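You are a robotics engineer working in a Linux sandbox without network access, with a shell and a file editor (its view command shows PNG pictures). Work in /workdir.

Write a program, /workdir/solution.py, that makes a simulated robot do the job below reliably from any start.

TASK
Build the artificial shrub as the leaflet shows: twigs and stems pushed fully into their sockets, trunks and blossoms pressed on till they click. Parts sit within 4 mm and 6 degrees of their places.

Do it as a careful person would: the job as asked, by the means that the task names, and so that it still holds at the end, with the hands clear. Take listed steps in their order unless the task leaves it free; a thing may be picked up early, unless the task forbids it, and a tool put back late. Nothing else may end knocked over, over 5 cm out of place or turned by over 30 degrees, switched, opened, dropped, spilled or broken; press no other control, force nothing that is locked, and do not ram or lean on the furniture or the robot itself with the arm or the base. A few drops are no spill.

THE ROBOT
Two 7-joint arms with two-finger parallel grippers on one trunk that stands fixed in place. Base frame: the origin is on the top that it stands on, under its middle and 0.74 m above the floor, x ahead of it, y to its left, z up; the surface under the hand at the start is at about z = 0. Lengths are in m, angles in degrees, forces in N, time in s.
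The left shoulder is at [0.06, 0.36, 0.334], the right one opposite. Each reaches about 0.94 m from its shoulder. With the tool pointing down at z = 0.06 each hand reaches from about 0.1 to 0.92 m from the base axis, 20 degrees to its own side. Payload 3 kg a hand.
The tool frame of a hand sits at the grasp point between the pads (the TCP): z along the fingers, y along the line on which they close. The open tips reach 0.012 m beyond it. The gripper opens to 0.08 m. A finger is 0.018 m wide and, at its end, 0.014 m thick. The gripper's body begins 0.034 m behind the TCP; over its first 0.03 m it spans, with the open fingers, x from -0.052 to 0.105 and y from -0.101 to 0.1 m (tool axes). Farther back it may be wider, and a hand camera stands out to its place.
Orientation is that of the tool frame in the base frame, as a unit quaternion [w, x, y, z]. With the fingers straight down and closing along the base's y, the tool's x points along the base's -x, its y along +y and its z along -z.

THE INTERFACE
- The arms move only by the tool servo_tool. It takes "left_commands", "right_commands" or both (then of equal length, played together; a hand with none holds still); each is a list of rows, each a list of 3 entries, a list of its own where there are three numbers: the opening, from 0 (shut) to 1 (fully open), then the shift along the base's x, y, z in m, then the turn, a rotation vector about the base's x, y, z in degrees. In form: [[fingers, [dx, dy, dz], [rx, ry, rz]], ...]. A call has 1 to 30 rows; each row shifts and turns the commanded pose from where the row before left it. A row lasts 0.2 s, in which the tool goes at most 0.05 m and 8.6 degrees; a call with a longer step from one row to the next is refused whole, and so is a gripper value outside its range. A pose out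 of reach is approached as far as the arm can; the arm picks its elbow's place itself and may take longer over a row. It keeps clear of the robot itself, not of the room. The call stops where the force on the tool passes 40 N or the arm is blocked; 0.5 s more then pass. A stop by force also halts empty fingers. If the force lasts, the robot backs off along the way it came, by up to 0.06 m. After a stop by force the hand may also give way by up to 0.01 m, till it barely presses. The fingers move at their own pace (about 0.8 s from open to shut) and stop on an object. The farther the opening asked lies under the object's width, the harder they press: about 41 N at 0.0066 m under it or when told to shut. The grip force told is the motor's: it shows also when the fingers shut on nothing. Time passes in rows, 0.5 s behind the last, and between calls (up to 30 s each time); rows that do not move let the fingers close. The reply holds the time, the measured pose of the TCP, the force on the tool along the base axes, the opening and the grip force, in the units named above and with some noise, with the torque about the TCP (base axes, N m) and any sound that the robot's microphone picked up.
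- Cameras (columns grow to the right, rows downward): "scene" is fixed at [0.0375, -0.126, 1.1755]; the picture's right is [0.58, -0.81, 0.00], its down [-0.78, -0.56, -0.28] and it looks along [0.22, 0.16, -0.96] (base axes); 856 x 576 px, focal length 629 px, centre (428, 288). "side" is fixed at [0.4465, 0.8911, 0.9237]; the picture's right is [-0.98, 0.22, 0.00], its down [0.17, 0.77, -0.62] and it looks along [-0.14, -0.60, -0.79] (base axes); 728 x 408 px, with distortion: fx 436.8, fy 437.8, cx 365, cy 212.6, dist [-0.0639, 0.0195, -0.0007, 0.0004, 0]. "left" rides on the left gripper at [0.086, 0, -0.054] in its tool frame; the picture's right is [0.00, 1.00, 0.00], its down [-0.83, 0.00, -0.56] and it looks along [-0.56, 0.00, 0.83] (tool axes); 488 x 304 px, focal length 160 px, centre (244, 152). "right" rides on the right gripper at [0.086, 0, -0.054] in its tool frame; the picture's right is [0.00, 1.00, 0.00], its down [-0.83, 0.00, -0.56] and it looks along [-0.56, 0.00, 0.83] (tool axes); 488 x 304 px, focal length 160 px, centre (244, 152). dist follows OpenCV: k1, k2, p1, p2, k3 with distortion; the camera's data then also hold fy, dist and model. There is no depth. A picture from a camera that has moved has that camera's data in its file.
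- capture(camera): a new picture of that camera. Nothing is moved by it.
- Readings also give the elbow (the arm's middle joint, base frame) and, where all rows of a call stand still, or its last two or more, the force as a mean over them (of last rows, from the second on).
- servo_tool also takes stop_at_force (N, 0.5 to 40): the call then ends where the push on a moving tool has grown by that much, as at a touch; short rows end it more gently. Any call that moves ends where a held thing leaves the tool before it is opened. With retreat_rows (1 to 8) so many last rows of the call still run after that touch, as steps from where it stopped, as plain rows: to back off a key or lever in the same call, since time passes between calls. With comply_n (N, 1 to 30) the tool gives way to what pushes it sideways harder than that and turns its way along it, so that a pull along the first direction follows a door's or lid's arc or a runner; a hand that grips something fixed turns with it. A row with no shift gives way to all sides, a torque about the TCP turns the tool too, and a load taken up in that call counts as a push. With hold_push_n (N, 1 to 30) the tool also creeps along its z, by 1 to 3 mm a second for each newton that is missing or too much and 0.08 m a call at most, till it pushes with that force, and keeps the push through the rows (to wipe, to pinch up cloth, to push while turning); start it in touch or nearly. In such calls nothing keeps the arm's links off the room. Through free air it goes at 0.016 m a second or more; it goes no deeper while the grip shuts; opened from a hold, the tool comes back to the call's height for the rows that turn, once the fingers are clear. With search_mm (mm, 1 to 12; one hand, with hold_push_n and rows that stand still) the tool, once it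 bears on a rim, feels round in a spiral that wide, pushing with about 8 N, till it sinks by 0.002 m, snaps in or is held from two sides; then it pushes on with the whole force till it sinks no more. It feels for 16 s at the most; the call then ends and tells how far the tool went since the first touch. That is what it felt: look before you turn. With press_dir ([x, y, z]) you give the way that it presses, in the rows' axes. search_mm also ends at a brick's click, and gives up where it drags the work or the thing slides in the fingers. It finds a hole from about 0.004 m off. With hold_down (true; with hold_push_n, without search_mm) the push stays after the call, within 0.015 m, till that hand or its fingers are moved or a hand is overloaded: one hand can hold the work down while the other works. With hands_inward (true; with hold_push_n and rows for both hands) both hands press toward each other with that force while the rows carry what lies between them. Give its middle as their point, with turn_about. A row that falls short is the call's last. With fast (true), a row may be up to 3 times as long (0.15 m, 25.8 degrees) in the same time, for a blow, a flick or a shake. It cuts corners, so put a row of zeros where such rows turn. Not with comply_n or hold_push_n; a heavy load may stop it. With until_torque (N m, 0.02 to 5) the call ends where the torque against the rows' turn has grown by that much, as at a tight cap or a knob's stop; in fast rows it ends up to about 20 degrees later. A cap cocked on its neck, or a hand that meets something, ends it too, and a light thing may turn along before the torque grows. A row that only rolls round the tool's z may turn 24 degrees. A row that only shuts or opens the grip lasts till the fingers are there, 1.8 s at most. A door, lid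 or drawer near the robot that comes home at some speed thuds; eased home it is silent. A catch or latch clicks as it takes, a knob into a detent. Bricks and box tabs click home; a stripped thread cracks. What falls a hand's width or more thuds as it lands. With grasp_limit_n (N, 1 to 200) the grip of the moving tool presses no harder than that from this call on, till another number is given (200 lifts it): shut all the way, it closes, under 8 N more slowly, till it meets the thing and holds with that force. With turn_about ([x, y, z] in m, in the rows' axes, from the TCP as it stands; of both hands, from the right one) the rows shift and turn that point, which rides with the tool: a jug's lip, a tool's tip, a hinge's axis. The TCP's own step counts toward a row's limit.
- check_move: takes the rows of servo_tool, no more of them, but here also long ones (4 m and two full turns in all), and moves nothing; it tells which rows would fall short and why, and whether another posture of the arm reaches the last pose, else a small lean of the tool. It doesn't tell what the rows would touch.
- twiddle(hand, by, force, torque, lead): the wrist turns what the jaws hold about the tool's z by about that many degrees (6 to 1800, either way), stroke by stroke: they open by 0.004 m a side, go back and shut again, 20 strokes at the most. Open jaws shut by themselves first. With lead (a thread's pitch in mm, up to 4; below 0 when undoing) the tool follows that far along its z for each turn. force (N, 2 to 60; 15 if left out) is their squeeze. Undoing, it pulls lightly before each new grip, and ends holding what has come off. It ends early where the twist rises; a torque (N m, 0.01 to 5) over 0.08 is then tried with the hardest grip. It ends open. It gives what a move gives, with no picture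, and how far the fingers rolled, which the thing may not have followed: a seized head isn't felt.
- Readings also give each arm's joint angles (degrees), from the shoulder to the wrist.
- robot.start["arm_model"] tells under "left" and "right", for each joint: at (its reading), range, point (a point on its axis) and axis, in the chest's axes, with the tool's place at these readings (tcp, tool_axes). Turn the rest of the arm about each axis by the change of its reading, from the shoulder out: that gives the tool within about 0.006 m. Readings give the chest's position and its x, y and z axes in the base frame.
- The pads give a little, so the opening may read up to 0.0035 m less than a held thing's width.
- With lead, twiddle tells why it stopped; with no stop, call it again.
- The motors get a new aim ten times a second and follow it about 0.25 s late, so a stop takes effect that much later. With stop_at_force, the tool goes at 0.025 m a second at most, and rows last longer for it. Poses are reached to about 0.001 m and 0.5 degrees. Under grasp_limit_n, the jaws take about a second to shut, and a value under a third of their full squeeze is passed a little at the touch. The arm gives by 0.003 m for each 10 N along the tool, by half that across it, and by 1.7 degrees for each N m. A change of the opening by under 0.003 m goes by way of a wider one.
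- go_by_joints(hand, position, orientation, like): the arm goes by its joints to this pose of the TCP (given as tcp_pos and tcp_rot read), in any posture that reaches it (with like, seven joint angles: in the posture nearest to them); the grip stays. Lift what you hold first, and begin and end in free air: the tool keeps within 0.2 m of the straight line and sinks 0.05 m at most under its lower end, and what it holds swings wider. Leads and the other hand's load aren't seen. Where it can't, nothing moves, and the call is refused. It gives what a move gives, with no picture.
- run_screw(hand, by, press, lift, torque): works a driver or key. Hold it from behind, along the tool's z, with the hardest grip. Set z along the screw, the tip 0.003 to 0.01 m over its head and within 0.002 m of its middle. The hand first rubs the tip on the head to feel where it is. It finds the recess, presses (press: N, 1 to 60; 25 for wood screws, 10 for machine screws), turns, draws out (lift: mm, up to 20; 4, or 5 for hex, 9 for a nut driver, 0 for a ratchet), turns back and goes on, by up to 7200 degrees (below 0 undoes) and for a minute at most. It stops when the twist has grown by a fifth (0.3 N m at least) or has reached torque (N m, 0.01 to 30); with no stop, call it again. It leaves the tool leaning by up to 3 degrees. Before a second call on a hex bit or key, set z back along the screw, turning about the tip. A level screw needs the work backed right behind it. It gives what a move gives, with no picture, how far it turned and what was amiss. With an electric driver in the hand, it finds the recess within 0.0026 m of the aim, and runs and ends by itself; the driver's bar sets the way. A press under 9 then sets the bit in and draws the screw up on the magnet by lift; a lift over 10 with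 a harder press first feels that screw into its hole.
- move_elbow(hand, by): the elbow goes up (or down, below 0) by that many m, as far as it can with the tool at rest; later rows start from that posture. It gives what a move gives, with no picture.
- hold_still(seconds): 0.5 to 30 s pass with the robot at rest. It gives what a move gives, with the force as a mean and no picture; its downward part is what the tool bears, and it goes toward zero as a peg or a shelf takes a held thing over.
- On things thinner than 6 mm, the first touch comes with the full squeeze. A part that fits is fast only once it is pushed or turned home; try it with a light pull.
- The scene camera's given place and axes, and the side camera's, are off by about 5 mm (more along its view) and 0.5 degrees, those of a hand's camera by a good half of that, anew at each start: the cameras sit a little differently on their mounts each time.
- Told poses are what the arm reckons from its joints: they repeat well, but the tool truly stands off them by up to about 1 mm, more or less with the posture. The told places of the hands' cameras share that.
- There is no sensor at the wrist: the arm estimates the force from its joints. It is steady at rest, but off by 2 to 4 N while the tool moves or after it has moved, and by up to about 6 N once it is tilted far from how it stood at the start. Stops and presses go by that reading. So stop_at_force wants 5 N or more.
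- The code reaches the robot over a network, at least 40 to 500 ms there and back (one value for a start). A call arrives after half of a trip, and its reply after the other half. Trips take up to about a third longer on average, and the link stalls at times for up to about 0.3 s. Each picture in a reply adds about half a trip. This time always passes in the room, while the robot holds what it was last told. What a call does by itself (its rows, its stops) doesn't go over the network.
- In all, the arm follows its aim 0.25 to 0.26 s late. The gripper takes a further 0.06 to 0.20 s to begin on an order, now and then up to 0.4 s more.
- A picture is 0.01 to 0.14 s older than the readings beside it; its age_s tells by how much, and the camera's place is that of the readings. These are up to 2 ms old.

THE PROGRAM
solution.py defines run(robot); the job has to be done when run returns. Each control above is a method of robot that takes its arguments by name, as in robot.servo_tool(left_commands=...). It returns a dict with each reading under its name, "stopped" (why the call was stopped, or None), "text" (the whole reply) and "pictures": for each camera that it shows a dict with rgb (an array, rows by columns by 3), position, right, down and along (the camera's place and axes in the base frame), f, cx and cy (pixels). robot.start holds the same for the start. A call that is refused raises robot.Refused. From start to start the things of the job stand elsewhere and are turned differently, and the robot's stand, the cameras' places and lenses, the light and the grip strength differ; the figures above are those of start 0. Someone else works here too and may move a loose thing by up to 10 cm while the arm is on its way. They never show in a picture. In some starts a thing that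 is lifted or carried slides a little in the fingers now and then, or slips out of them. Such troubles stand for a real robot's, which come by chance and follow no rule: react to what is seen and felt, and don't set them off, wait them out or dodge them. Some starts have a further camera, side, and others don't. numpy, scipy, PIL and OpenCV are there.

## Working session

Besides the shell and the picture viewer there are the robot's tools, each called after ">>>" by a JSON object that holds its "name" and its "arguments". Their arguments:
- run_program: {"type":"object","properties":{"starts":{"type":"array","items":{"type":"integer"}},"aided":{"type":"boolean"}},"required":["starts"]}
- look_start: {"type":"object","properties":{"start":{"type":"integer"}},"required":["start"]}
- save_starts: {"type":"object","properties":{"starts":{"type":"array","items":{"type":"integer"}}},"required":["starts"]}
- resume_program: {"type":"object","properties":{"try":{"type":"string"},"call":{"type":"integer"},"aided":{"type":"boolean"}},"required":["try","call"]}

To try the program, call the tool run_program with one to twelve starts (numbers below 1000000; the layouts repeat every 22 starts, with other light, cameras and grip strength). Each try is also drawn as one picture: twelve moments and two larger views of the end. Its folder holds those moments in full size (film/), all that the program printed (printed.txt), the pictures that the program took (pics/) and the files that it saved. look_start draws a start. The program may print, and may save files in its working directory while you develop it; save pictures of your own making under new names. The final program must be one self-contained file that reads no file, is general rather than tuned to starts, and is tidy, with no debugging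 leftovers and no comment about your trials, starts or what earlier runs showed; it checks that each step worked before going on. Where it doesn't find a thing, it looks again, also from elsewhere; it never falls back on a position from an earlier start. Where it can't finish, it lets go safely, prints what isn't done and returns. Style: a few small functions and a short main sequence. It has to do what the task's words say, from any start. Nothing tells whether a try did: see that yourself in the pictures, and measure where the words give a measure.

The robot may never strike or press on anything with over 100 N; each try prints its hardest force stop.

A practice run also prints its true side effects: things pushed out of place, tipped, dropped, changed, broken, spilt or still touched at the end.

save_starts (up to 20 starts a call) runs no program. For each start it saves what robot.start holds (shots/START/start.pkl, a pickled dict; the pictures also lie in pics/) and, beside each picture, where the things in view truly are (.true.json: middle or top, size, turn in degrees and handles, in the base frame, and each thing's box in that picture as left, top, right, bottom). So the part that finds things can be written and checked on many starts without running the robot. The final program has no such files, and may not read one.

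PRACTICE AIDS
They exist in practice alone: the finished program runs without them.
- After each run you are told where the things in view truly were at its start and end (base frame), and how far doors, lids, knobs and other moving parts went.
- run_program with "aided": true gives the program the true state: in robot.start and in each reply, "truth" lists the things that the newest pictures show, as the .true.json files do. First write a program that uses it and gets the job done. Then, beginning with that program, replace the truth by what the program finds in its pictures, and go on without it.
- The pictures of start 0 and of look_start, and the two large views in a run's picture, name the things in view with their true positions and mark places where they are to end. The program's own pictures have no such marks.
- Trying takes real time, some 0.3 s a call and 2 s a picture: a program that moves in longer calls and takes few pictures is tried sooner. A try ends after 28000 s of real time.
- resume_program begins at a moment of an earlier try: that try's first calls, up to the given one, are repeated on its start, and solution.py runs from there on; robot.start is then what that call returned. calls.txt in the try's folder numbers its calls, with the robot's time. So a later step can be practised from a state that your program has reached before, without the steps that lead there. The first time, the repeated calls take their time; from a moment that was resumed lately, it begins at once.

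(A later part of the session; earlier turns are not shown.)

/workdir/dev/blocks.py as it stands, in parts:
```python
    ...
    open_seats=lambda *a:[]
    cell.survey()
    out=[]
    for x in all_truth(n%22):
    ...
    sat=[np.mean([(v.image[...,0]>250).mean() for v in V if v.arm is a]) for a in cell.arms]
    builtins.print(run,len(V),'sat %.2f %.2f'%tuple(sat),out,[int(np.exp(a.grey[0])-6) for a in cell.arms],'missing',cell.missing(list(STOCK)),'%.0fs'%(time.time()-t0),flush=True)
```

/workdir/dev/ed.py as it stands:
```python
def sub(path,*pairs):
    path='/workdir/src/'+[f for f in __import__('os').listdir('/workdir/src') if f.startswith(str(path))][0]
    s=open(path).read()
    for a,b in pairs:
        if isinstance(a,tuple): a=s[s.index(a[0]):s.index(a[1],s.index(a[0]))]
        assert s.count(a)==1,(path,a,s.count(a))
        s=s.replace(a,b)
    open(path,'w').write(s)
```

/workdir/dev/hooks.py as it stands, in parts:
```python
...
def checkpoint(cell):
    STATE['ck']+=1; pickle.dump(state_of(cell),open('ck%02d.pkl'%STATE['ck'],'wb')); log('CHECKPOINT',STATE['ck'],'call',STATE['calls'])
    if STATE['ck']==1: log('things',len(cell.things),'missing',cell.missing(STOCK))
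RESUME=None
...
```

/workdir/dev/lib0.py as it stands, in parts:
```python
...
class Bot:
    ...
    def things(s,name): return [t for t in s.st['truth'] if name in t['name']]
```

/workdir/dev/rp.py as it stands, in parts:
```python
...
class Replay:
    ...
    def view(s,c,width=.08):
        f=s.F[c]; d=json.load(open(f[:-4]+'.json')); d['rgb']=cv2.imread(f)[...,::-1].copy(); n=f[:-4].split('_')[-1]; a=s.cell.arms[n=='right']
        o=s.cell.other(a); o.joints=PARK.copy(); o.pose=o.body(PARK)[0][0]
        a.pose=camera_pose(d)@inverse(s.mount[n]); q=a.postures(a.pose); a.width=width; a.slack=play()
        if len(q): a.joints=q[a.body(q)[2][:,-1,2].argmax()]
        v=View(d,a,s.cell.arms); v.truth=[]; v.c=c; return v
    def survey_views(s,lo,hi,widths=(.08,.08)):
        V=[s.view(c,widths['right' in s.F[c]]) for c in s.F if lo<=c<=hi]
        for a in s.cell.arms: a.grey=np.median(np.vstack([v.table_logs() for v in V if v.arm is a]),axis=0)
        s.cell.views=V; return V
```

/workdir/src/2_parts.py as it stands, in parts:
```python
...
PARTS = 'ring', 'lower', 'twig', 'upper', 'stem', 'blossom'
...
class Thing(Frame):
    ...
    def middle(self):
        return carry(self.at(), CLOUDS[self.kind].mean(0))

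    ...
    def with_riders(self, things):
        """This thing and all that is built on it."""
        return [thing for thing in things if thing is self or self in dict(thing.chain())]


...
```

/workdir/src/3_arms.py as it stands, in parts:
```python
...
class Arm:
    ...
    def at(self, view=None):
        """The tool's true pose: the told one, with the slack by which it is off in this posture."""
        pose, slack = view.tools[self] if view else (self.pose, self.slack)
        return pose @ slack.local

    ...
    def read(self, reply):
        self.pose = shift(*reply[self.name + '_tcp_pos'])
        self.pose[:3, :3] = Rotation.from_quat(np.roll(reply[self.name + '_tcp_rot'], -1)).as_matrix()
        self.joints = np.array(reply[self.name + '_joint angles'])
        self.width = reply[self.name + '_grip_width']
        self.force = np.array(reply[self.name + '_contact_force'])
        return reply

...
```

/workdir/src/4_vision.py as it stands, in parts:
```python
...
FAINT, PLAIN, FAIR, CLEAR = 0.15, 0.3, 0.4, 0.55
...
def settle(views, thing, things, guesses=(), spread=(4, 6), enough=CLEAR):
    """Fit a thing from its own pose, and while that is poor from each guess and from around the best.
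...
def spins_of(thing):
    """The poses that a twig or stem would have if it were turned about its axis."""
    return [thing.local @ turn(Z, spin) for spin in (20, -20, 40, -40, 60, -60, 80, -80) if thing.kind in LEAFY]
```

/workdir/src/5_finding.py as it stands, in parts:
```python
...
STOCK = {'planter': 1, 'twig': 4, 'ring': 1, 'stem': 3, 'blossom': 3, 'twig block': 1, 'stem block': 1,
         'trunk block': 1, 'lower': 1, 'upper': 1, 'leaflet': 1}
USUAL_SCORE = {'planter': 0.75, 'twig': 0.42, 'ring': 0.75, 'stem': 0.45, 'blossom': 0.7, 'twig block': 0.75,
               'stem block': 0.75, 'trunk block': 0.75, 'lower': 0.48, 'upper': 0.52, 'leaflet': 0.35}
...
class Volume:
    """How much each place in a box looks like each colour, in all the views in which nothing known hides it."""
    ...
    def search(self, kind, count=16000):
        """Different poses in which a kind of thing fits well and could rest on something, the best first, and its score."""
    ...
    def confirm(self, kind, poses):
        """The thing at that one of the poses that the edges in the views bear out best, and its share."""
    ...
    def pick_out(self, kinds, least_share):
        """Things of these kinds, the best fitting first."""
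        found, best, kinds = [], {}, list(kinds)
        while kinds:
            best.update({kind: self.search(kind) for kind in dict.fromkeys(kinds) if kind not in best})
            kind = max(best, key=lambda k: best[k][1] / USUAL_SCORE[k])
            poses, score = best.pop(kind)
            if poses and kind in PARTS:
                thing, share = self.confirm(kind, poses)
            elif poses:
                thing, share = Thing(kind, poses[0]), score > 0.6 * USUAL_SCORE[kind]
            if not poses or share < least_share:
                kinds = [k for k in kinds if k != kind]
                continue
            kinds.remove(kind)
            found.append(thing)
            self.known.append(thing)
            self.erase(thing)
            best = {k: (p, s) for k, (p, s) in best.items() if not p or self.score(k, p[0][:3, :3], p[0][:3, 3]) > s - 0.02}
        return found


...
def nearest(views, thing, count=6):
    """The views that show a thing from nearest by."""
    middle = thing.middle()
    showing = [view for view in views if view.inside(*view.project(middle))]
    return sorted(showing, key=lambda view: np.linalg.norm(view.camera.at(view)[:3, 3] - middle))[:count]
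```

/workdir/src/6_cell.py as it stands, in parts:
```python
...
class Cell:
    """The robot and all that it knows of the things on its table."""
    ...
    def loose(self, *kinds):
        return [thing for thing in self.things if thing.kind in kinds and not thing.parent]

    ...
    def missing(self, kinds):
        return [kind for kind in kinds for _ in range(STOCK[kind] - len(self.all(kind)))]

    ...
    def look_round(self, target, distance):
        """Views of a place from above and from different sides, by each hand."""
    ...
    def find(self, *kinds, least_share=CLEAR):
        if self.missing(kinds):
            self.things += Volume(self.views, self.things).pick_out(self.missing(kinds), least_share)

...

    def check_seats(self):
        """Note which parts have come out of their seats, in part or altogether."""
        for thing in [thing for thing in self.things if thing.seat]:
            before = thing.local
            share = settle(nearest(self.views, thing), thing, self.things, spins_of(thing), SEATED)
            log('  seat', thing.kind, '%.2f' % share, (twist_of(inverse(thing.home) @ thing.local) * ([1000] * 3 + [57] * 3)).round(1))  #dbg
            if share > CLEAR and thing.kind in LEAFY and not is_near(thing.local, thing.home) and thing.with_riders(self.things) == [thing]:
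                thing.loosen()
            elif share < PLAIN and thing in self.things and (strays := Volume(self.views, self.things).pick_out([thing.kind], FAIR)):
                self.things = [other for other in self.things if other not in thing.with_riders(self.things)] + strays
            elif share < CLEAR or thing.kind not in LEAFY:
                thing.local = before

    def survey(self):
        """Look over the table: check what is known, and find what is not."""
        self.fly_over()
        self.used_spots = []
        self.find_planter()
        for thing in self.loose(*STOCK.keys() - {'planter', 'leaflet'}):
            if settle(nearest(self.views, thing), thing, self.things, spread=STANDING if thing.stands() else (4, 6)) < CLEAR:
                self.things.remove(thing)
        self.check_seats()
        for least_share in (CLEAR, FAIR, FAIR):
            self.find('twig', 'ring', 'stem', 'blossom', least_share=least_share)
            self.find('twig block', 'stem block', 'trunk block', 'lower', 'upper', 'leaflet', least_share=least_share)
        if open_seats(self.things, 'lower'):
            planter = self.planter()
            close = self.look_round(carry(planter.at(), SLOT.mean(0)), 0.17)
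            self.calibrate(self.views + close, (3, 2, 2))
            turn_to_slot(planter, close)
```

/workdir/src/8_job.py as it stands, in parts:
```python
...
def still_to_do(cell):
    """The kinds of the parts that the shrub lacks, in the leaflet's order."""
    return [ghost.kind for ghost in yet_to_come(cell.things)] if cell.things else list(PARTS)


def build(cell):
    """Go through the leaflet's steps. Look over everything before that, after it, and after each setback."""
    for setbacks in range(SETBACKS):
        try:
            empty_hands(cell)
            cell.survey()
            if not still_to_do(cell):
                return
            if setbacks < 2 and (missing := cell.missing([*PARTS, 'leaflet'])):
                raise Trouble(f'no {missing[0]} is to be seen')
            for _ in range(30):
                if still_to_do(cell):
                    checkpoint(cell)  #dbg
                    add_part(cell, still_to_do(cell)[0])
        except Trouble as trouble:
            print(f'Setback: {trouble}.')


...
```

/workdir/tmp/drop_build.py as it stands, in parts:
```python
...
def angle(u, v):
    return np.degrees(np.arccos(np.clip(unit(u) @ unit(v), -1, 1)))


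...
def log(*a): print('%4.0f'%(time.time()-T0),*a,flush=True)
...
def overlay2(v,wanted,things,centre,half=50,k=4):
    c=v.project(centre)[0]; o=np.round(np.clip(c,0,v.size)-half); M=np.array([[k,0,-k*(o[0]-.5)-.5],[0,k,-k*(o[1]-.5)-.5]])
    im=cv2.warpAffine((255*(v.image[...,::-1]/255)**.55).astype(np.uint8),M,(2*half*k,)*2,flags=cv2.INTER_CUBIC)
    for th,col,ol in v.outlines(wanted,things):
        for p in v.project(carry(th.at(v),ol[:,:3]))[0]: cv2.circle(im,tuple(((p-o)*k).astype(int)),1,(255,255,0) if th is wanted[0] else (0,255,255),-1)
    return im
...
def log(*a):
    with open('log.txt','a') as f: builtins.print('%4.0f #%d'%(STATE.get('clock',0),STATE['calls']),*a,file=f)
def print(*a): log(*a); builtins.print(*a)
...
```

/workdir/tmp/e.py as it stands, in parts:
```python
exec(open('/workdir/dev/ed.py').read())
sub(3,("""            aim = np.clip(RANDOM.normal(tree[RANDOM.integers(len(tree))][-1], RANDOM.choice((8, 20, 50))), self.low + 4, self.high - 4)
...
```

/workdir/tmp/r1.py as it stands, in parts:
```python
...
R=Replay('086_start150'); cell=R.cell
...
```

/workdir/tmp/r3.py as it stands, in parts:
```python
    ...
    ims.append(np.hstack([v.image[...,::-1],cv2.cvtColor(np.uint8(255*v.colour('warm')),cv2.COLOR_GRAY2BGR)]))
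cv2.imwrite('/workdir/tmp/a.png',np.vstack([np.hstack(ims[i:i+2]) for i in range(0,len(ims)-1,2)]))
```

```bash
cd /workdir; export OMP_NUM_THREADS=1 OPENBLAS_NUM_THREADS=1; python - <<'E'
exec(open('/workdir/dev/ed.py').read())
sub(5,('''score > 0.6 * USUAL_SCORE[kind]
''','''score / USUAL_SCORE[kind]
                log('   ', kind, '%.2f' % score, poses[0][:2, 3].round(3))  #dbg
'''),("'blossom': 0.7, 'twig block': 0.75,","'blossom': 0.7, 'twig block': 0.65,"))
s=open('/workdir/dev/blocks.py').read()
s=s.replace("    cell.survey()\n","    LOG=[]; log=lambda *a:LOG.append(a[1][:4]+' '+a[2]) if a[0]=='   ' else 0\n    cell.survey()\n").replace("'missing',","LOG,'missing',")
open('/workdir/dev/blocks.py','w').write(s)
E
(LEVEL=215 python dev/blocks.py 085_start13{4,6} 086_start14{6,7} > tmp/b1.txt 2>&1; python dev/blocks.py 085_start13{4,6,8} 086_start14{6,7} >> tmp/b1.txt 2>&1 ) & LEVEL=215 timeout 560 python dev/blocks.py 086_start14{8,9} 086_start15{0,2} > tmp/b2.txt 2>&1; python dev/blocks.py 086_start14{8,9} 086_start15{0,2} 085_start139 >> tmp/b2.txt; wait; cat tmp/b1.txt tmp/b2.txt | cut -c1-250
```

```text
085_start134 16 sat 0.15 0.27 ['stem 2'] [214, 213] ['plan 0.75', 'leaf 0.38', 'twig 0.67', 'stem 0.55', 'trun 0.52'] missing [] 36s
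085_start136 16 sat 0.18 0.20 ['stem 3'] [213, 214] ['plan 0.72', 'leaf 0.38', 'twig 0.70', 'trun 0.66', 'stem 0.54'] missing [] 34s
086_start146 16 sat 0.17 0.18 ['twig 3', 'stem 0'] [213, 214] ['plan 0.72', 'leaf 0.40', 'twig 0.73', 'trun 0.57', 'stem 0.55'] missing [] 35s
086_start147 16 sat 0.23 0.33 ['stem 684'] [214, 213] ['plan 0.67', 'leaf 0.41', 'twig 0.57', 'stem 0.42', 'trun 0.38', 'trun 0.42'] missing [] 43s
085_start134 16 sat 0.00 0.00 ['stem 3'] [91, 120] ['plan 0.75', 'twig 0.83', 'leaf 0.39', 'stem 0.78', 'trun 0.76'] missing [] 35s
085_start136 16 sat 0.00 0.00 ['stem 3'] [102, 117] ['plan 0.74', 'twig 0.83', 'leaf 0.39', 'stem 0.79', 'trun 0.78'] missing [] 34s
085_start138 16 sat 0.00 0.00 ['twig 3'] [102, 123] ['plan 0.77', 'twig 0.73', 'leaf 0.36', 'stem 0.75', 'trun 0.74'] missing [] 41s
086_start146 16 sat 0.00 0.00 ['twig 8', 'stem 0'] [100, 89] ['plan 0.72', 'twig 0.79', 'leaf 0.38', 'stem 0.79', 'trun 0.69'] missing [] 45s
086_start147 16 sat 0.00 0.00 ['stem 1'] [98, 82] ['plan 0.68', 'leaf 0.43', 'twig 0.77', 'trun 0.77', 'stem 0.77'] missing [] 32s
086_start148 16 sat 0.21 0.23 ['stem 9', 'twig 1'] [214, 213] ['plan 0.74', 'leaf 0.42', 'twig 0.72', 'trun 0.56', 'stem 0.51'] missing [] 35s
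086_start149 16 sat 0.26 0.19 ['twig 4', 'stem 2'] [213, 214] ['plan 0.75', 'leaf 0.40', 'twig 0.64', 'trun 0.65', 'stem 0.38', 'stem 0.38'] missing [] 40s
086_start150 16 sat 0.17 0.21 ['stem 10', 'twig 7'] [214, 214] ['plan 0.73', 'twig 0.69', 'leaf 0.36', 'stem 0.57', 'trun 0.56'] missing [] 36s
086_start152 16 sat 0.15 0.29 ['stem 3'] [214, 213] ['plan 0.75', 'leaf 0.42', 'twig 0.61', 'trun 0.50', 'stem 0.41', 'stem 0.43'] missing [] 39s
086_start148 16 sat 0.00 0.01 ['stem 5', 'twig 1'] [93, 122] ['plan 0.75', 'leaf 0.42', 'twig 0.77', 'stem 0.74', 'trun 0.73'] missing [] 34s
086_start149 16 sat 0.00 0.03 ['twig 3', 'stem 2'] [117, 156] ['plan 0.75', 'leaf 0.43', 'twig 0.72', 'stem 0.72', 'trun 0.69'] missing [] 33s
086_start150 16 sat 0.00 0.00 ['stem 1', 'twig 2'] [122, 114] ['plan 0.73', 'twig 0.78', 'leaf 0.39', 'stem 0.82', 'trun 0.73'] missing [] 44s
086_start152 16 sat 0.00 0.23 ['stem 2'] [95, 197] ['plan 0.75', 'leaf 0.42', 'twig 0.78', 'trun 0.71', 'stem 0.57'] missing [] 34s
085_start139 16 sat 0.00 0.00 ['twig 2'] [111, 121] ['plan 0.77', 'twig 0.79', 'stem 0.81', 'leaf 0.37', 'trun 0.71'] missing [] 46s
```

```bash
cd /workdir; export OMP_NUM_THREADS=1 OPENBLAS_NUM_THREADS=1; python - <<'E'
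exec(open('/workdir/dev/ed.py').read())
sub(6,('''            elif share < PLAIN and thing in self.things and (strays := Volume(self.views, self.things).pick_out([thing.kind], FAIR)):
                self.things = [other for other in self.things if other not in thing.with_riders(self.things)] + strays
''','''            elif share < PLAIN and thing in self.things and self.has_spare(thing.kind):
                self.things = [other for other in self.things if other not in thing.with_riders(self.things)]
'''),('''    def check_seats(self):
''','''    def has_spare(self, kind):
        """Whether more parts of a kind lie about than are missing."""
        kinds = [kind] + self.missing([kind])
        return len(Volume(self.views, self.things).pick_out(kinds, FAIR)) == len(kinds)

    def look_closer(self):
        """Look from close by at whatever is faintly like a missing part."""
        sure = list(self.things)
        self.find(*PARTS, least_share=FAINT)
        for thing in self.things[len(sure):]:
            log('closer', thing.kind, thing.middle().round(3))  #dbg
            self.views += self.look_round(thing.middle(), 0.2)
        self.things = sure

    def check_seats(self):
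'''),('''        for least_share in (CLEAR, FAIR, FAIR):
            self.find('twig', 'ring', 'stem', 'blossom', least_share=least_share)
            self.find('twig block', 'stem block', 'trunk block', 'lower', 'upper', 'leaflet', least_share=least_share)
''','''        for least_share in (CLEAR, FAIR):
            self.find('twig', 'ring', 'stem', 'blossom', least_share=least_share)
            self.find('twig block', 'stem block', 'trunk block', 'lower', 'upper', 'leaflet', least_share=least_share)
        self.look_closer()
        self.find(*STOCK, least_share=FAIR)
'''))
sub(8,("cell.missing([*PARTS, 'leaflet'])","cell.missing(STOCK)"))
E
cat tmp/r1.py; cat runs/086_start150/printed.txt; cat dev/hooks.py | head -120; cat dev/x_drop.py
```

```text
exec(open('/workdir/dev/rp.py').read())
R=Replay('086_start150'); cell=R.cell
Cell.fly_over=lambda s:None; Cell.look_round=lambda s,*a:[R.view(c) for c in R.F if 48<=c<=61]
R.survey_views(1,46); cell.survey()
for t in cell.things: print(t.kind,t.at()[:3,3].round(3))
print([(a.camera.local[:3,3]*1000).round(1) for a in cell.arms])
for k in ('ring','lower','twig','upper','stem'):
    for seat in open_seats(cell.things,k)[:2 if k=='stem' else 9]: cell.loose(k)[0].mount(seat,0)
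cell.things.remove(cell.loose('stem')[0])
R.survey_views(619,659,(.08,.03)); VERB=True
cell.check_seats()
pickle.dump(state_of(cell),open('/workdir/tmp/c150.pkl','wb'))
for lo,hi in ((619,659),(664,701),(706,745),(750,791),(796,834)):
    R.survey_views(lo,hi,(.08,.03)); V=Volume(cell.views,cell.things)
    for i in range(2):
        poses,sc=V.search('stem'); print(lo,'score %.2f'%sc,len(poses),[((carry(p,(0,0,.05))*1000).round().astype(int).tolist(),round(float(V.score('stem',p[:3,:3],p[:3,3])),2)) for p in poses[:30:3]])
        if poses: t,sh=V.confirm('stem',poses); print('   ->',t.middle().round(3),sh)
Setback: the ring is not seen in its seat.
Setback: the stem does not go home.
Setback: the stem is not where it was.
Setback: no loose stem is to be seen.
Setback: no loose stem is to be seen.
Setback: no loose stem is to be seen.
Setback: no loose stem is to be seen.
Setback: the blossom is not where it was.
Setback: the blossom has slid in the fingers.
Setback: the blossom has slid in the fingers.
The shrub is built.
# ---- development hooks
import os, io, base64, zlib
KIND2={**KIND,**{k:k for k in('twig block','stem block','trunk block','leaflet')}}
STATE={'n':0,'truth':[],'calls':0,'ck':0}
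class Counter:
    def __init__(s,robot): s.r=robot; s.start=robot.start; s.Refused=robot.Refused
    def __getattr__(s,name):
        f=getattr(s.r,name)
        def g(**k):
            rep=f(**k); STATE['calls']+=1; STATE['clock']=rep.get('clock',STATE.get('clock',0))
            t=extra_text(rep)
            if name!='capture' and 'left_joint angles' in rep:
                with open('moves.txt','a') as fo: builtins.print(STATE['calls'],name,k.get('hand') or [x for x in k if 'commands' in x][:1],rep['left_joint angles'],rep['right_joint angles'],rep['left_tcp_pos'],rep['right_tcp_pos'],rep['left_grip_width'],rep['right_grip_width'],file=fo)
            if name!='capture' and name!='check_move' and ('heard' in t or rep.get('stopped') or 'reach' in t): log('      reply',name,t[:200])
            return rep
        return g
def keep(cell,view,reply):
    view.truth=reply.get('truth',[]); STATE['truth']=view.truth; STATE['last']=view; STATE['n']+=1; view.n=STATE['n']
def true_of(thing,truth):
    c=thing.at()[:3,3]+thing.at()[:3,2]*HEIGHT.get(thing.kind,0)/2
    t=min((t for t in truth if KIND2.get(t['name'])==thing.kind),key=lambda t:np.linalg.norm(t['centre']-c),default=None)
    return '' if not t else '%s err %s tilt %.0f/%d'%(thing.kind,((c-t['centre'])*1000).round(1),angle(thing.at()[:3,2],Z),t['tilt'])
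def overlay2(v,wanted,things,centre,half=50,k=4):
    c=v.project(centre)[0]; o=np.round(np.clip(c,0,v.size)-half); M=np.array([[k,0,-k*(o[0]-.5)-.5],[0,k,-k*(o[1]-.5)-.5]])
    im=cv2.warpAffine((255*(v.image[...,::-1]/255)**.55).astype(np.uint8),M,(2*half*k,)*2,flags=cv2.INTER_CUBIC)
    for th,col,ol in v.outlines(wanted,things):
        for p in v.project(carry(th.at(v),ol[:,:3]))[0]: cv2.circle(im,tuple(((p-o)*k).astype(int)),1,(255,255,0) if th is wanted[0] else (0,255,255),-1)
    return im
def check(cell,thing,tag,views=None,host=None):
    views=(views or [STATE['last']])[-2:]; truth=[t for v in views for t in v.truth]
    if truth: log('      ',tag,true_of(thing,truth),'|',true_of(host,truth) if host else '')
    ims=[overlay2(v,[thing]+([host] if host else []),cell.things,thing.at(v)[:3,3]+thing.at(v)[:3,2]*(.012 if host else HEIGHT[thing.kind]/2),*((50,4) if host else(100,2))) for v in views]
    cv2.imwrite('v%03d_%s.jpg'%(STATE['n'],thing.kind),np.hstack(ims))
def state_of(cell):
    grips=[a.grip for a in cell.arms]
    ix=lambda p:None if p is None else ('arm',grips.index(p)) if p in grips else cell.things.index(p)
    return dict(things=[(t.kind,t.local,ix(t.parent),t.sunk,t.seat and [i for i,s in enumerate(JOINTS[t.kind][1]) if s is t.seat.local][0],t.home,t.moves) for t in cell.things],cleared=cell.cleared,
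        arms=[(a.camera.local,a.grey,a.opening) for a in cell.arms],model=cell.robot.start['arm_model'],chest=cell.robot.start['chest position'],calls=STATE['calls'],n=STATE['n'],ck=STATE['ck'],joints=[a.joints for a in cell.arms])
def checkpoint(cell):
    STATE['ck']+=1; pickle.dump(state_of(cell),open('ck%02d.pkl'%STATE['ck'],'wb')); log('CHECKPOINT',STATE['ck'],'call',STATE['calls'])
    if STATE['ck']==1: log('things',len(cell.things),'missing',cell.missing(STOCK))
RESUME=None
def restore(robot):
    robot=Counter(robot)
    if not RESUME: return Cell(robot)
    return rebuild(robot,pickle.loads(zlib.decompress(base64.b64decode(RESUME))))
def rebuild(robot,S):
    pic=dict(position=[0,0,0],right=X,down=Y,along=Z)
    robot.start={**robot.start,'arm_model':S['model'],'chest position':S['chest'],'pictures':dict(left=pic,right=pic)}; cell=Cell(robot); STATE.update(calls=S['calls'],n=S['n'],ck=S['ck']-1)
    for a,(c,g,o) in zip(cell.arms,S['arms']): a.camera.local,a.grey,a.opening=c,g,o
    cell.things=[Thing(k,l) for k,l,*_ in S['things']]
    cell.cleared=S['cleared']; cell.survey=lambda:delattr(cell,'survey')
    for t,(k,l,p,sunk,seat,home,moves) in zip(cell.things,S['things']):
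        t.parent=None if p is None else cell.arms[p[1]].grip if isinstance(p,tuple) else cell.things[p]; t.sunk,t.home,t.moves=sunk,home,moves
        if isinstance(p,tuple): cell.arms[p[1]].load=t
        if seat is not None: t.seat=Frame(JOINTS[k][1][seat],t.parent)
    return cell
import builtins
def log(*a):
    with open('log.txt','a') as f: builtins.print('%4.0f #%d'%(STATE.get('clock',0),STATE['calls']),*a,file=f)
def print(*a): log(*a); builtins.print(*a)
def dump_views(cell,views,name):
    V=[dict(png=cv2.imencode('.png',v.image.astype(np.uint8))[1],arm=v.arm.name,f=v.focal,c=v.centre,balls=v.balls,tools={a.name:p for a,(p,s) in v.tools.items()},truth=v.truth) for v in views]
    pickle.dump((state_of(cell),V),open(name,'wb'))
_fly=Cell.fly_over
def _fly2(s):
    _fly(s); STATE['sv']=STATE.get('sv',0)+1; dump_views(s,s.views,'sv%02d.pkl'%STATE['sv']); log('SURVEY',STATE['sv'],len(s.views),'views')
Cell.fly_over=_fly2
# practice only: let parts fall shortly after the lift, to try the recovery
G=np.random.default_rng(); DROP={'picks':0,'at':set(G.choice(15,3,replace=False).tolist()),'wait':None}
_pick_up=pick_up; _hop=Arm.hop
def fall(arm):
    DROP['wait']=None; log('DROP',arm.load.kind,arm.load.at()[:3,3].round(3))
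    arm.set_fingers(.08); arm.opening=0.; raise Trouble('dropped on purpose')
def pick_up(cell,pick):
    DROP['wait']=None; _pick_up(cell,pick)
    if DROP['picks'] in DROP['at']: DROP['wait']=int(G.integers(0,3))
    DROP['picks']+=1
    if DROP['wait']==0: fall(pick.arm)
def hop(s,pose,like):
    ok=_hop(s,pose,like)
    if ok and s.load and DROP['wait']:
        DROP['wait']-=1
        if DROP['wait']==0: fall(s)
    return ok
Arm.hop=hop
```

```bash
cd /workdir; export OMP_NUM_THREADS=1 OPENBLAS_NUM_THREADS=1; sed -n 830,860p runs/086_start150/calls.txt | tr '\n' ';'; cat > tmp/r4.py <<'E'
exec(open('/workdir/tmp/r1.py').read().split('for lo,hi')[0].replace('VERB=True',''))
caps=[c for c in R.F if c>834][:3]; print(caps)
for lo,hi in ((664,701),(706,745)):
    R.survey_views(lo,hi,(.08,.03)); V=Volume(cell.views,cell.things)
    poses,sc=V.search('stem'); t,sh=V.confirm('stem',poses); print('far',t.middle().round(3),sh)
    for c in caps[:2]:
        v=R.view(c,.03); print(c,'dist %.3f'%np.linalg.norm(v.camera.at(v)[:3,3]-t.middle()), 'share alone %.2f'%settle([v],Thing('stem',t.local),cell.things+[t]) if 0 else '', end=' ')
        t2=Thing('stem',t.local); print('%.2f'%settle([v],t2,cell.things+[t2]))
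    cell.views+=[R.view(c,.03) for c in caps[:2]]; V=Volume(cell.views,cell.things)
    poses,sc=V.search('stem'); t,sh=V.confirm('stem',poses); print('with close',t.middle().round(3),sh)
E
python tmp/r4.py | tail -9
```

```text
830 1232.5 s capture;831 1234.7 s go_by_joints;832 1234.8 s capture;833 1237.1 s go_by_joints;834 1237.2 s capture;835 1269.9 s go_by_joints;836 1271.9 s go_by_joints;837 1273.1 s servo_tool;838 1276.6 s go_by_joints;839 1278.4 s go_by_joints;840 1279.5 s go_by_joints;841 1279.7 s capture;842 1280.7 s servo_tool;843 1282.1 s servo_tool;844 1282.3 s capture;845 1283.8 s servo_tool;846 1284.8 s servo_tool;847 1286.0 s servo_tool;848 1286.2 s capture;849 1288.0 s go_by_joints;850 1289.1 s go_by_joints;851 1291.5 s go_by_joints;852 1292.5 s go_by_joints;853 1292.6 s capture;854 1294.0 s servo_tool;855 1294.2 s capture;856 1295.3 s servo_tool;857 1295.4 s capture;858 1296.7 s servo_tool;859 1297.7 s servo_tool;860 1298.6 s servo_tool;leaflet [ 0.618 -0.264  0.   ]
lower [0.115 0.201 0.   ]
stem block [ 0.36 -0.19  0.  ]
trunk block [0.28  0.328 0.   ]
upper [ 0.258  0.224 -0.   ]
twig [0.259 0.524 0.   ]
[array([ 91.4,   0.7, -55.3]), array([ 87. ,  -2.4, -56.8])]
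[841, 844, 848]
far [0.605 0.379 0.02 ] 0.3734959045991284Traceback (most recent call last):
  File "/workdir/tmp/r4.py", line 7, in <module>
    v=R.view(c,.03); print(c,'dist %.3f'%np.linalg.norm(v.camera.at(v)[:3,3]-t.middle()), 'share alone %.2f'%settle([v],Thing('stem',t.local),cell.things+[t]) if 0 else '', end=' ')
                     ~~~~~^^^^^^^^^^^^^^^^^^^^^^^^^^^^^^^^^^^^^^^^^^^^^^^^^^^^^^^^^^^^^^^^^^^^^^^^^^^^^^^^^^^^^^^^^^^^^^^^^^^^^^^^^^^^^^^^^^^^^^^^^^^^^^^^^^^^^^^^^^^^^^^^^^^^^^^^^^^
TypeError: print() got an unexpected keyword argument 'end'
```

```bash
cd /workdir; export OMP_NUM_THREADS=1 OPENBLAS_NUM_THREADS=1; cat > tmp/r4.py <<'E'
exec(open('/workdir/tmp/r1.py').read().split('for lo,hi')[0].replace('VERB=True',''))
caps=[c for c in R.F if c>834][:3]; print(caps)
for lo,hi in ((664,701),(706,745)):
    R.survey_views(lo,hi,(.08,.03)); V=Volume(cell.views,cell.things)
    poses,sc=V.search('stem'); t,sh=V.confirm('stem',poses); print('far',t.middle().round(3),sh)
    for c in caps[:2]:
        v=R.view(c,.03); t2=Thing('stem',t.local); print(c,'dist %.3f'%np.linalg.norm(v.camera.at(v)[:3,3]-t.middle()),'%.2f'%settle([v],t2,cell.things+[t2]))
    cell.views+=[R.view(c,.03) for c in caps[:2]]; V=Volume(cell.views,cell.things)
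    poses,sc=V.search('stem'); t,sh=V.confirm('stem',poses); print('with close',t.middle().round(3),sh)
E
python tmp/r4.py | tail -9
```

```text
[841, 844, 848]
far [0.605 0.379 0.02 ] 0.3734959045991284
841 dist 0.155 0.36
844 dist 0.107 0.30
with close [0.606 0.378 0.02 ] 0.34522773230580345
far [0.606 0.379 0.02 ] 0.39371543706941026
841 dist 0.155 0.36
844 dist 0.107 0.30
with close [0.606 0.378 0.02 ] 0.3443179048284795
```

```bash
cd /workdir; export OMP_NUM_THREADS=1 OPENBLAS_NUM_THREADS=1; cat > tmp/r4.py <<'E'
exec(open('/workdir/tmp/r1.py').read().split('for lo,hi')[0].replace('VERB=True',''))
caps=[c for c in R.F if c>834][:3]; print(caps)
R.survey_views(664,701,(.08,.03)); V=Volume(cell.views,cell.things)
poses,sc=V.search('stem'); t,sh=V.confirm('stem',poses); print('far',t.middle().round(3),sh,t.at().round(2))
vs=[R.view(c,.03) for c in caps[:2]]+nearest(cell.views,t)[:2]
cv2.imwrite('/workdir/tmp/a.png',np.vstack([np.hstack([overlay2(v,[t],cell.things+[t]*k,t.middle(),h,240//h) for v,h in zip(vs,(80,120,40,40))]) for k in (1,0)]))
E
python tmp/r4.py | tail -5
```

```text
[841, 844, 848]
far [0.605 0.379 0.02 ] 0.3734959045991284 [[ 0.42 -0.01  0.91  0.56]
 [ 0.63  0.72 -0.28  0.39]
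 [-0.65  0.69  0.31  0.  ]
 [ 0.    0.    0.    1.  ]]
```

View /workdir/tmp/a.png

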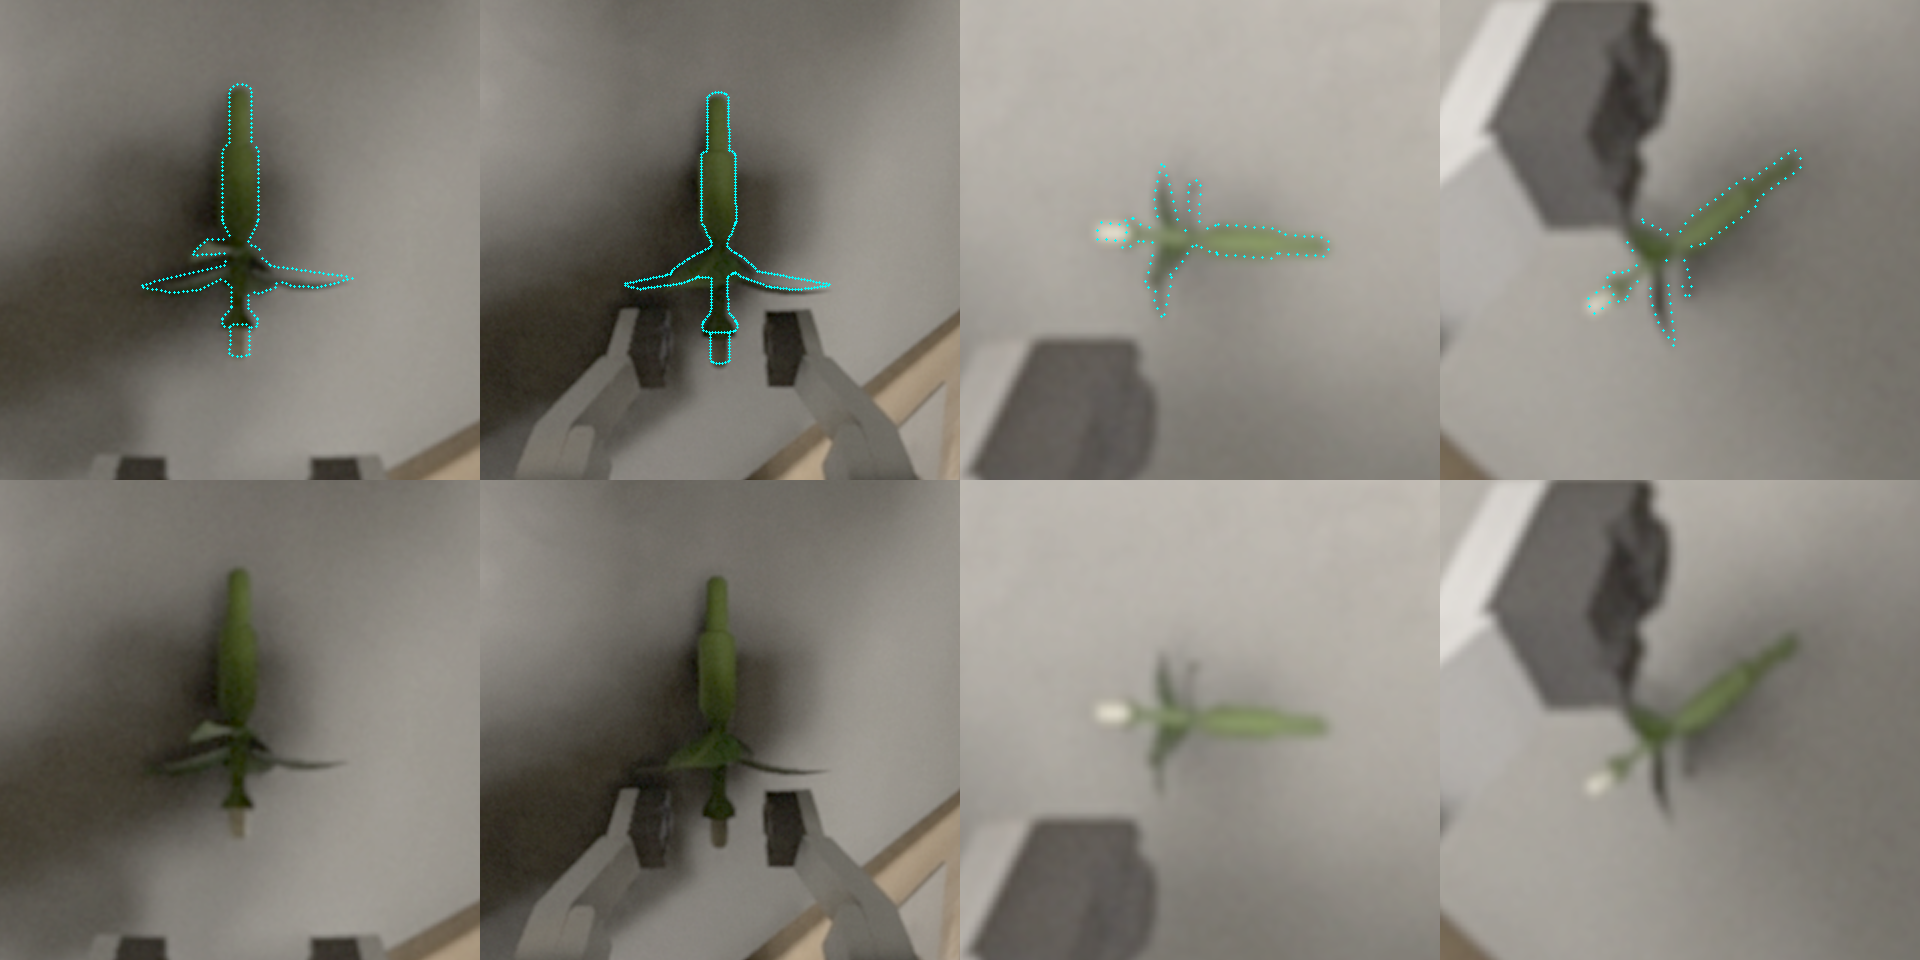

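```bash
cd /workdir; export OMP_NUM_THREADS=1 OPENBLAS_NUM_THREADS=1; python - <<'E'
exec(open('/workdir/dev/ed.py').read())
sub(6,(('    def look_closer(self):','    def check_seats(self):'),'''    def look_closer(self):
        """Look from close by at whatever is faintly like a missing part, and keep it if it is plainly one."""
        sure = len(self.things)
        self.find(*PARTS, least_share=FAINT)
        for thing in self.things[sure:]:
            close = self.look_round(thing.middle(), 0.2)
            share = settle(close, thing, self.things, spins_of(thing))
            log('closer', thing.kind, thing.middle().round(3), len(close), '%.2f' % share)  #dbg
            if share < PLAIN:
                self.things.remove(thing)

'''),('''        for least_share in (CLEAR, FAIR):
''','''        for least_share in (CLEAR, FAIR, FAIR):
'''),('''        self.find(*STOCK, least_share=FAIR)
''',''))
E
cat > dev/x_closer.py <<'E'
# practice only: send fallen parts through the closer look, and see what false candidates score at the end
_closer=Cell.look_closer
def closer(s):
    for t in s.loose(*PARTS):
        if angle(t.at()[:3,2],Z)>30: log('WITHHELD',t.kind,t.middle().round(3)); s.things.remove(t)
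    _closer(s)
Cell.look_closer=closer
_clear=stand_clear
def stand_clear(cell):
    if not still_to_do(cell):
        things=list(cell.things); log('FALSE TEST')
        for k in PARTS: STOCK[k]+=1
        try: _closer(cell)
        except Trouble as t: log('trouble',t)
        for k in PARTS: STOCK[k]-=1
        cell.things=things
    _clear(cell)
E
cat dev/b.sh; bash dev/b.sh - - dev/x_drop.py dev/x_closer.py
```

```text
#!/bin/bash
# dev build; optional: run folder and checkpoint number to resume from, then extra files
cd /workdir; cat src/*.py dev/aid.py dev/hooks.py | grep -v '#final$' > solution.py
if [ -n "$1" ] && [ "$1" != - ]; then python3 - "$1" "$2" <<'P'
import sys,zlib,base64,pickle
b=open('/workdir/runs/%s/ck%02d.pkl'%(sys.argv[1],int(sys.argv[2])),'rb').read()
open('/workdir/solution.py','a').write('RESUME=%r\n'%base64.b64encode(zlib.compress(b))); print('resume at call',pickle.loads(b)['calls'])
P
fi
shift; shift; [ -n "$1" ] && cat "$@" >> solution.py
python3 -c "import ast;ast.parse(open('solution.py').read())"
```

>>> {"name": "run_program", "arguments": {"starts": [150,152,134,139]}}

```text
start 150: the program ran to its end; ended at 1555 s after 1022 calls; force stops 0; side effects: none; picture: runs/087_start150/film.png
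truly, at the start (base frame, m): green moss ring middle [0.213, -0.274, 0.008], turned 94.0 degrees; leafy twig middle [0.258, 0.522, 0.076], turned 138.0 degrees; leafy twig middle [0.43, 0.38, 0.086], turned -47.0 degrees; leafy twig middle [0.428, 0.288, 0.086], turned -47.0 degrees; leafy twig middle [0.457, 0.052, 0.076], turned 94.0 degrees; flower stem middle [0.156, 0.039, 0.045], turned -37.0 degrees; flower stem middle [0.237, -0.12, 0.045], turned 44.0 degrees; flower stem middle [0.378, -0.374, 0.045], turned -59.0 degrees; long lower trunk middle [0.115, 0.2, 0.053], turned 46.0 degrees; short upper trunk middle [0.258, 0.223, 0.04], turned 56.0 degrees; pink camellia blossom middle [0.439, -0.125, 0.015], turned 108.0 degrees; pink camellia blossom middle [0.088, -0.222, 0.015], turned -83.0 degrees; pink camellia blossom middle [0.241, -0.36, 0.015], turned 162.0 degrees; leaflet middle [0.62, -0.262, 0.133], turned -92.0 degrees; stem block middle [0.36, -0.19, 0.013], turned -90.0 degrees; leaflet middle [0.896, 0.4, 0.133], turned 90.0 degrees
truly, at the end (base frame, m): green moss ring middle [0.32, 0.05, 0.074], turned 41.0 degrees; leafy twig middle [0.397, 0.049, 0.179], turned 18.0 degrees; leafy twig middle [0.321, 0.136, 0.136], turned -66.0 degrees; leafy twig middle [0.243, 0.05, 0.179], turned 131.0 degrees; leafy twig middle [0.32, -0.036, 0.136], turned -175.0 degrees; flower stem middle [0.32, 0.05, 0.253], turned 13.0 degrees; flower stem middle [0.32, 0.099, 0.214], turned -108.0 degrees; flower stem middle [0.32, 0.001, 0.214], turned -44.0 degrees; long lower trunk middle [0.32, 0.05, 0.111], turned 90.0 degrees; short upper trunk middle [0.32, 0.05, 0.188], turned 90.0 degrees; pink camellia blossom middle [0.321, 0.138, 0.246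], turned -18.0 degrees; pink camellia blossom middle [0.319, -0.038, 0.246], turned -63.0 degrees; pink camellia blossom middle [0.32, 0.05, 0.303], turned -152.0 degrees
Setback: dropped on purpose.
Setback: dropped on purpose.
Setback: the left arm was stopped.
The shrub is built.

start 152: the program ran to its end; ended at 1958 s after 1196 calls; force stops 0; side effects: none; picture: runs/087_start152/film.png
truly, at the start (base frame, m): green moss ring middle [0.142, -0.578, 0.008], turned -39.0 degrees; leafy twig middle [0.345, 0.287, 0.076], turned 62.0 degrees; leafy twig middle [0.597, 0.161, 0.076], turned -141.0 degrees; leafy twig middle [0.407, 0.034, 0.076], turned -9.0 degrees; leafy twig middle [0.14, -0.094, 0.076], turned -100.0 degrees; flower stem middle [0.336, -0.367, 0.045], turned -175.0 degrees; flower stem middle [0.108, -0.215, 0.045], turned 164.0 degrees; flower stem middle [0.392, -0.458, 0.032], turned 149.0 degrees; long lower trunk middle [0.111, 0.187, 0.022], turned -112.0 degrees; short upper trunk middle [0.308, 0.11, 0.04], turned 66.0 degrees; pink camellia blossom middle [0.206, -0.253, 0.015], turned -11.0 degrees; pink camellia blossom middle [0.281, -0.453, 0.015], turned -123.0 degrees; pink camellia blossom middle [0.356, -0.602, 0.015], turned 5.0 degrees; leaflet middle [0.578, -0.363, 0.133], turned -90.0 degrees; weighted white planter middle [0.32, -0.15, 0.04], turned -90.0 degrees; stem block middle [0.4, -0.385, 0.013], turned -73.0 degrees
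truly, at the end (base frame, m): green moss ring middle [0.32, -0.149, 0.074], turned 67.0 degrees; leafy twig middle [0.321, -0.064, 0.136], turned 65.0 degrees; leafy twig middle [0.243, -0.149, 0.179], turned -69.0 degrees; leafy twig middle [0.32, -0.236, 0.136], turned -148.0 degrees; leafy twig middle [0.397, -0.151, 0.179], turned -111.0 degrees; flower stem middle [0.32, -0.15, 0.253], turned -106.0 degrees; flower stem middle [0.321, -0.101, 0.214], turned -138.0 degrees; flower stem middle [0.319, -0.199, 0.214], turned -9.0 degrees; long lower trunk middle [0.32, -0.15, 0.111], turned 90.0 degrees; short upper trunk middle [0.32, -0.15, 0.188], turned -91.0 degrees; pink camellia blossom middle [0.321, -0.062, 0.246], turned 73.0 degrees; pink camellia blossom middle [0.32, -0.15, 0.303], turned -31.0 degrees; pink camellia blossom middle [0.317, -0.238, 0.246], turned 16.0 degrees
Setback: dropped on purpose.
Setback: dropped on purpose.
Setback: dropped on purpose.
Setback: the upper is not where it was.
The shrub is built.

start 134: the program ran to its end; ended at 2760 s after 1661 calls; force stops 0; side effects: none; picture: runs/087_start134/film.png
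truly, at the start (base frame, m): green moss ring middle [0.399, -0.625, 0.008], turned 55.0 degrees; leafy twig middle [0.49, 0.353, 0.076], turned 171.0 degrees; leafy twig middle [0.505, 0.184, 0.076], turned -153.0 degrees; leafy twig middle [0.36, 0.063, 0.086], turned -45.0 degrees; leafy twig middle [0.469, -0.101, 0.076], turned 96.0 degrees; flower stem middle [0.442, -0.505, 0.045], turned -177.0 degrees; flower stem middle [0.146, -0.214, 0.045], turned 34.0 degrees; flower stem middle [0.203, -0.399, 0.045], turned -44.0 degrees; long lower trunk middle [0.12, 0.163, 0.053], turned -130.0 degrees; short upper trunk middle [0.152, -0.119, 0.04], turned -33.0 degrees; pink camellia blossom middle [0.157, -0.027, 0.015], turned -27.0 degrees; pink camellia blossom middle [0.449, -0.408, 0.015], turned 6.0 degrees; pink camellia blossom middle [0.222, -0.579, 0.015], turned 19.0 degrees; stem block middle [0.36, -0.39, 0.013], turned -90.0 degrees; leaflet middle [0.599, -0.435, 0.133], turned -89.0 degrees; twig block middle [0.36, 0.109, 0.013], turned -90.0 degrees
truly, at the end (base frame, m): green moss ring middle [0.32, -0.15, 0.074], turned 80.0 degrees; leafy twig middle [0.397, -0.15, 0.179], turned 105.0 degrees; leafy twig middle [0.32, -0.064, 0.136], turned 16.0 degrees; leafy twig middle [0.32, -0.236, 0.136], turned -147.0 degrees; leafy twig middle [0.243, -0.15, 0.179], turned -19.0 degrees; flower stem middle [0.319, -0.199, 0.214], turned -45.0 degrees; flower stem middle [0.321, -0.101, 0.214], turned 40.0 degrees; flower stem middle [0.32, -0.15, 0.253], turned 14.0 degrees; long lower trunk middle [0.32, -0.15, 0.111], turned -90.0 degrees; short upper trunk middle [0.32, -0.15, 0.188], turned 89.0 degrees; pink camellia blossom middle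 [0.322, -0.062, 0.246], turned 143.0 degrees; pink camellia blossom middle [0.318, -0.238, 0.246], turned -4.0 degrees; pink camellia blossom middle [0.32, -0.15, 0.303], turned 137.0 degrees
Setback: dropped on purpose.
Setback: no upper is to be seen.
Setback: dropped on purpose.
Setback: the upper is not where it was.
Setback: no loose upper is to be seen.
Setback: the upper is not where it was.
Setback: no loose upper is to be seen.
Setback: the upper is not where it was.
The shrub is built.

start 139: the program ran to its end; ended at 1649 s after 1032 calls; force stops 0; side effects: none; picture: runs/087_start139/film.png
truly, at the start (base frame, m): green moss ring middle [0.443, -0.117, 0.008], turned 105.0 degrees; leafy twig middle [0.536, 0.578, 0.076], turned -173.0 degrees; leafy twig middle [0.357, 0.456, 0.086], turned -52.0 degrees; leafy twig middle [0.459, 0.092, 0.076], turned 161.0 degrees; leafy twig middle [0.119, 0.139, 0.076], turned -28.0 degrees; flower stem middle [0.255, -0.119, 0.045], turned 156.0 degrees; flower stem middle [0.447, -0.02, 0.045], turned 104.0 degrees; flower stem middle [0.39, -0.303, 0.045], turned 100.0 degrees; long lower trunk middle [0.115, 0.491, 0.033], turned -40.0 degrees; short upper trunk middle [0.444, 0.203, 0.04], turned -66.0 degrees; pink camellia blossom middle [0.16, -0.254, 0.015], turned 45.0 degrees; pink camellia blossom middle [0.458, -0.214, 0.015], turned -90.0 degrees; pink camellia blossom middle [0.16, 0.036, 0.015], turned 98.0 degrees; leaflet middle [0.619, -0.202, 0.133], turned -92.0 degrees; leaflet middle [0.896, 0.5, 0.133], turned 90.0 degrees; twig block middle [0.351, 0.411, 0.013], turned -97.0 degrees
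truly, at the end (base frame, m): green moss ring middle [0.32, 0.15, 0.074], turned 108.0 degrees; leafy twig middle [0.32, 0.236, 0.136], turned 16.0 degrees; leafy twig middle [0.319, 0.064, 0.136], turned 32.0 degrees; leafy twig middle [0.397, 0.149, 0.179], turned -112.0 degrees; leafy twig middle [0.243, 0.151, 0.179], turned 18.0 degrees; flower stem middle [0.32, 0.15, 0.253], turned 165.0 degrees; flower stem middle [0.321, 0.199, 0.214], turned -73.0 degrees; flower stem middle [0.32, 0.101, 0.214], turned 45.0 degrees; long lower trunk middle [0.32, 0.15, 0.111], turned -90.0 degrees; short upper trunk middle [0.32, 0.15, 0.188], turned -90.0 degrees; pink camellia blossom middle [0.32, 0.15, 0.303], turned 61.0 degrees; pink camellia blossom middle [0.321, 0.238, 0.246], turned -141.0 degrees; pink camellia blossom middle [0.32, 0.062, 0.246], turned 172.0 degrees
Setback: dropped on purpose.
Setback: the right arm fell short.
Setback: the right arm fell short.
Setback: the right arm fell short.
Setback: the right arm fell short.
Setback: the right arm fell short.
Setback: the twig is not where it was.
Setback: dropped on purpose.
Setback: dropped on purpose.
The shrub is built.
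```

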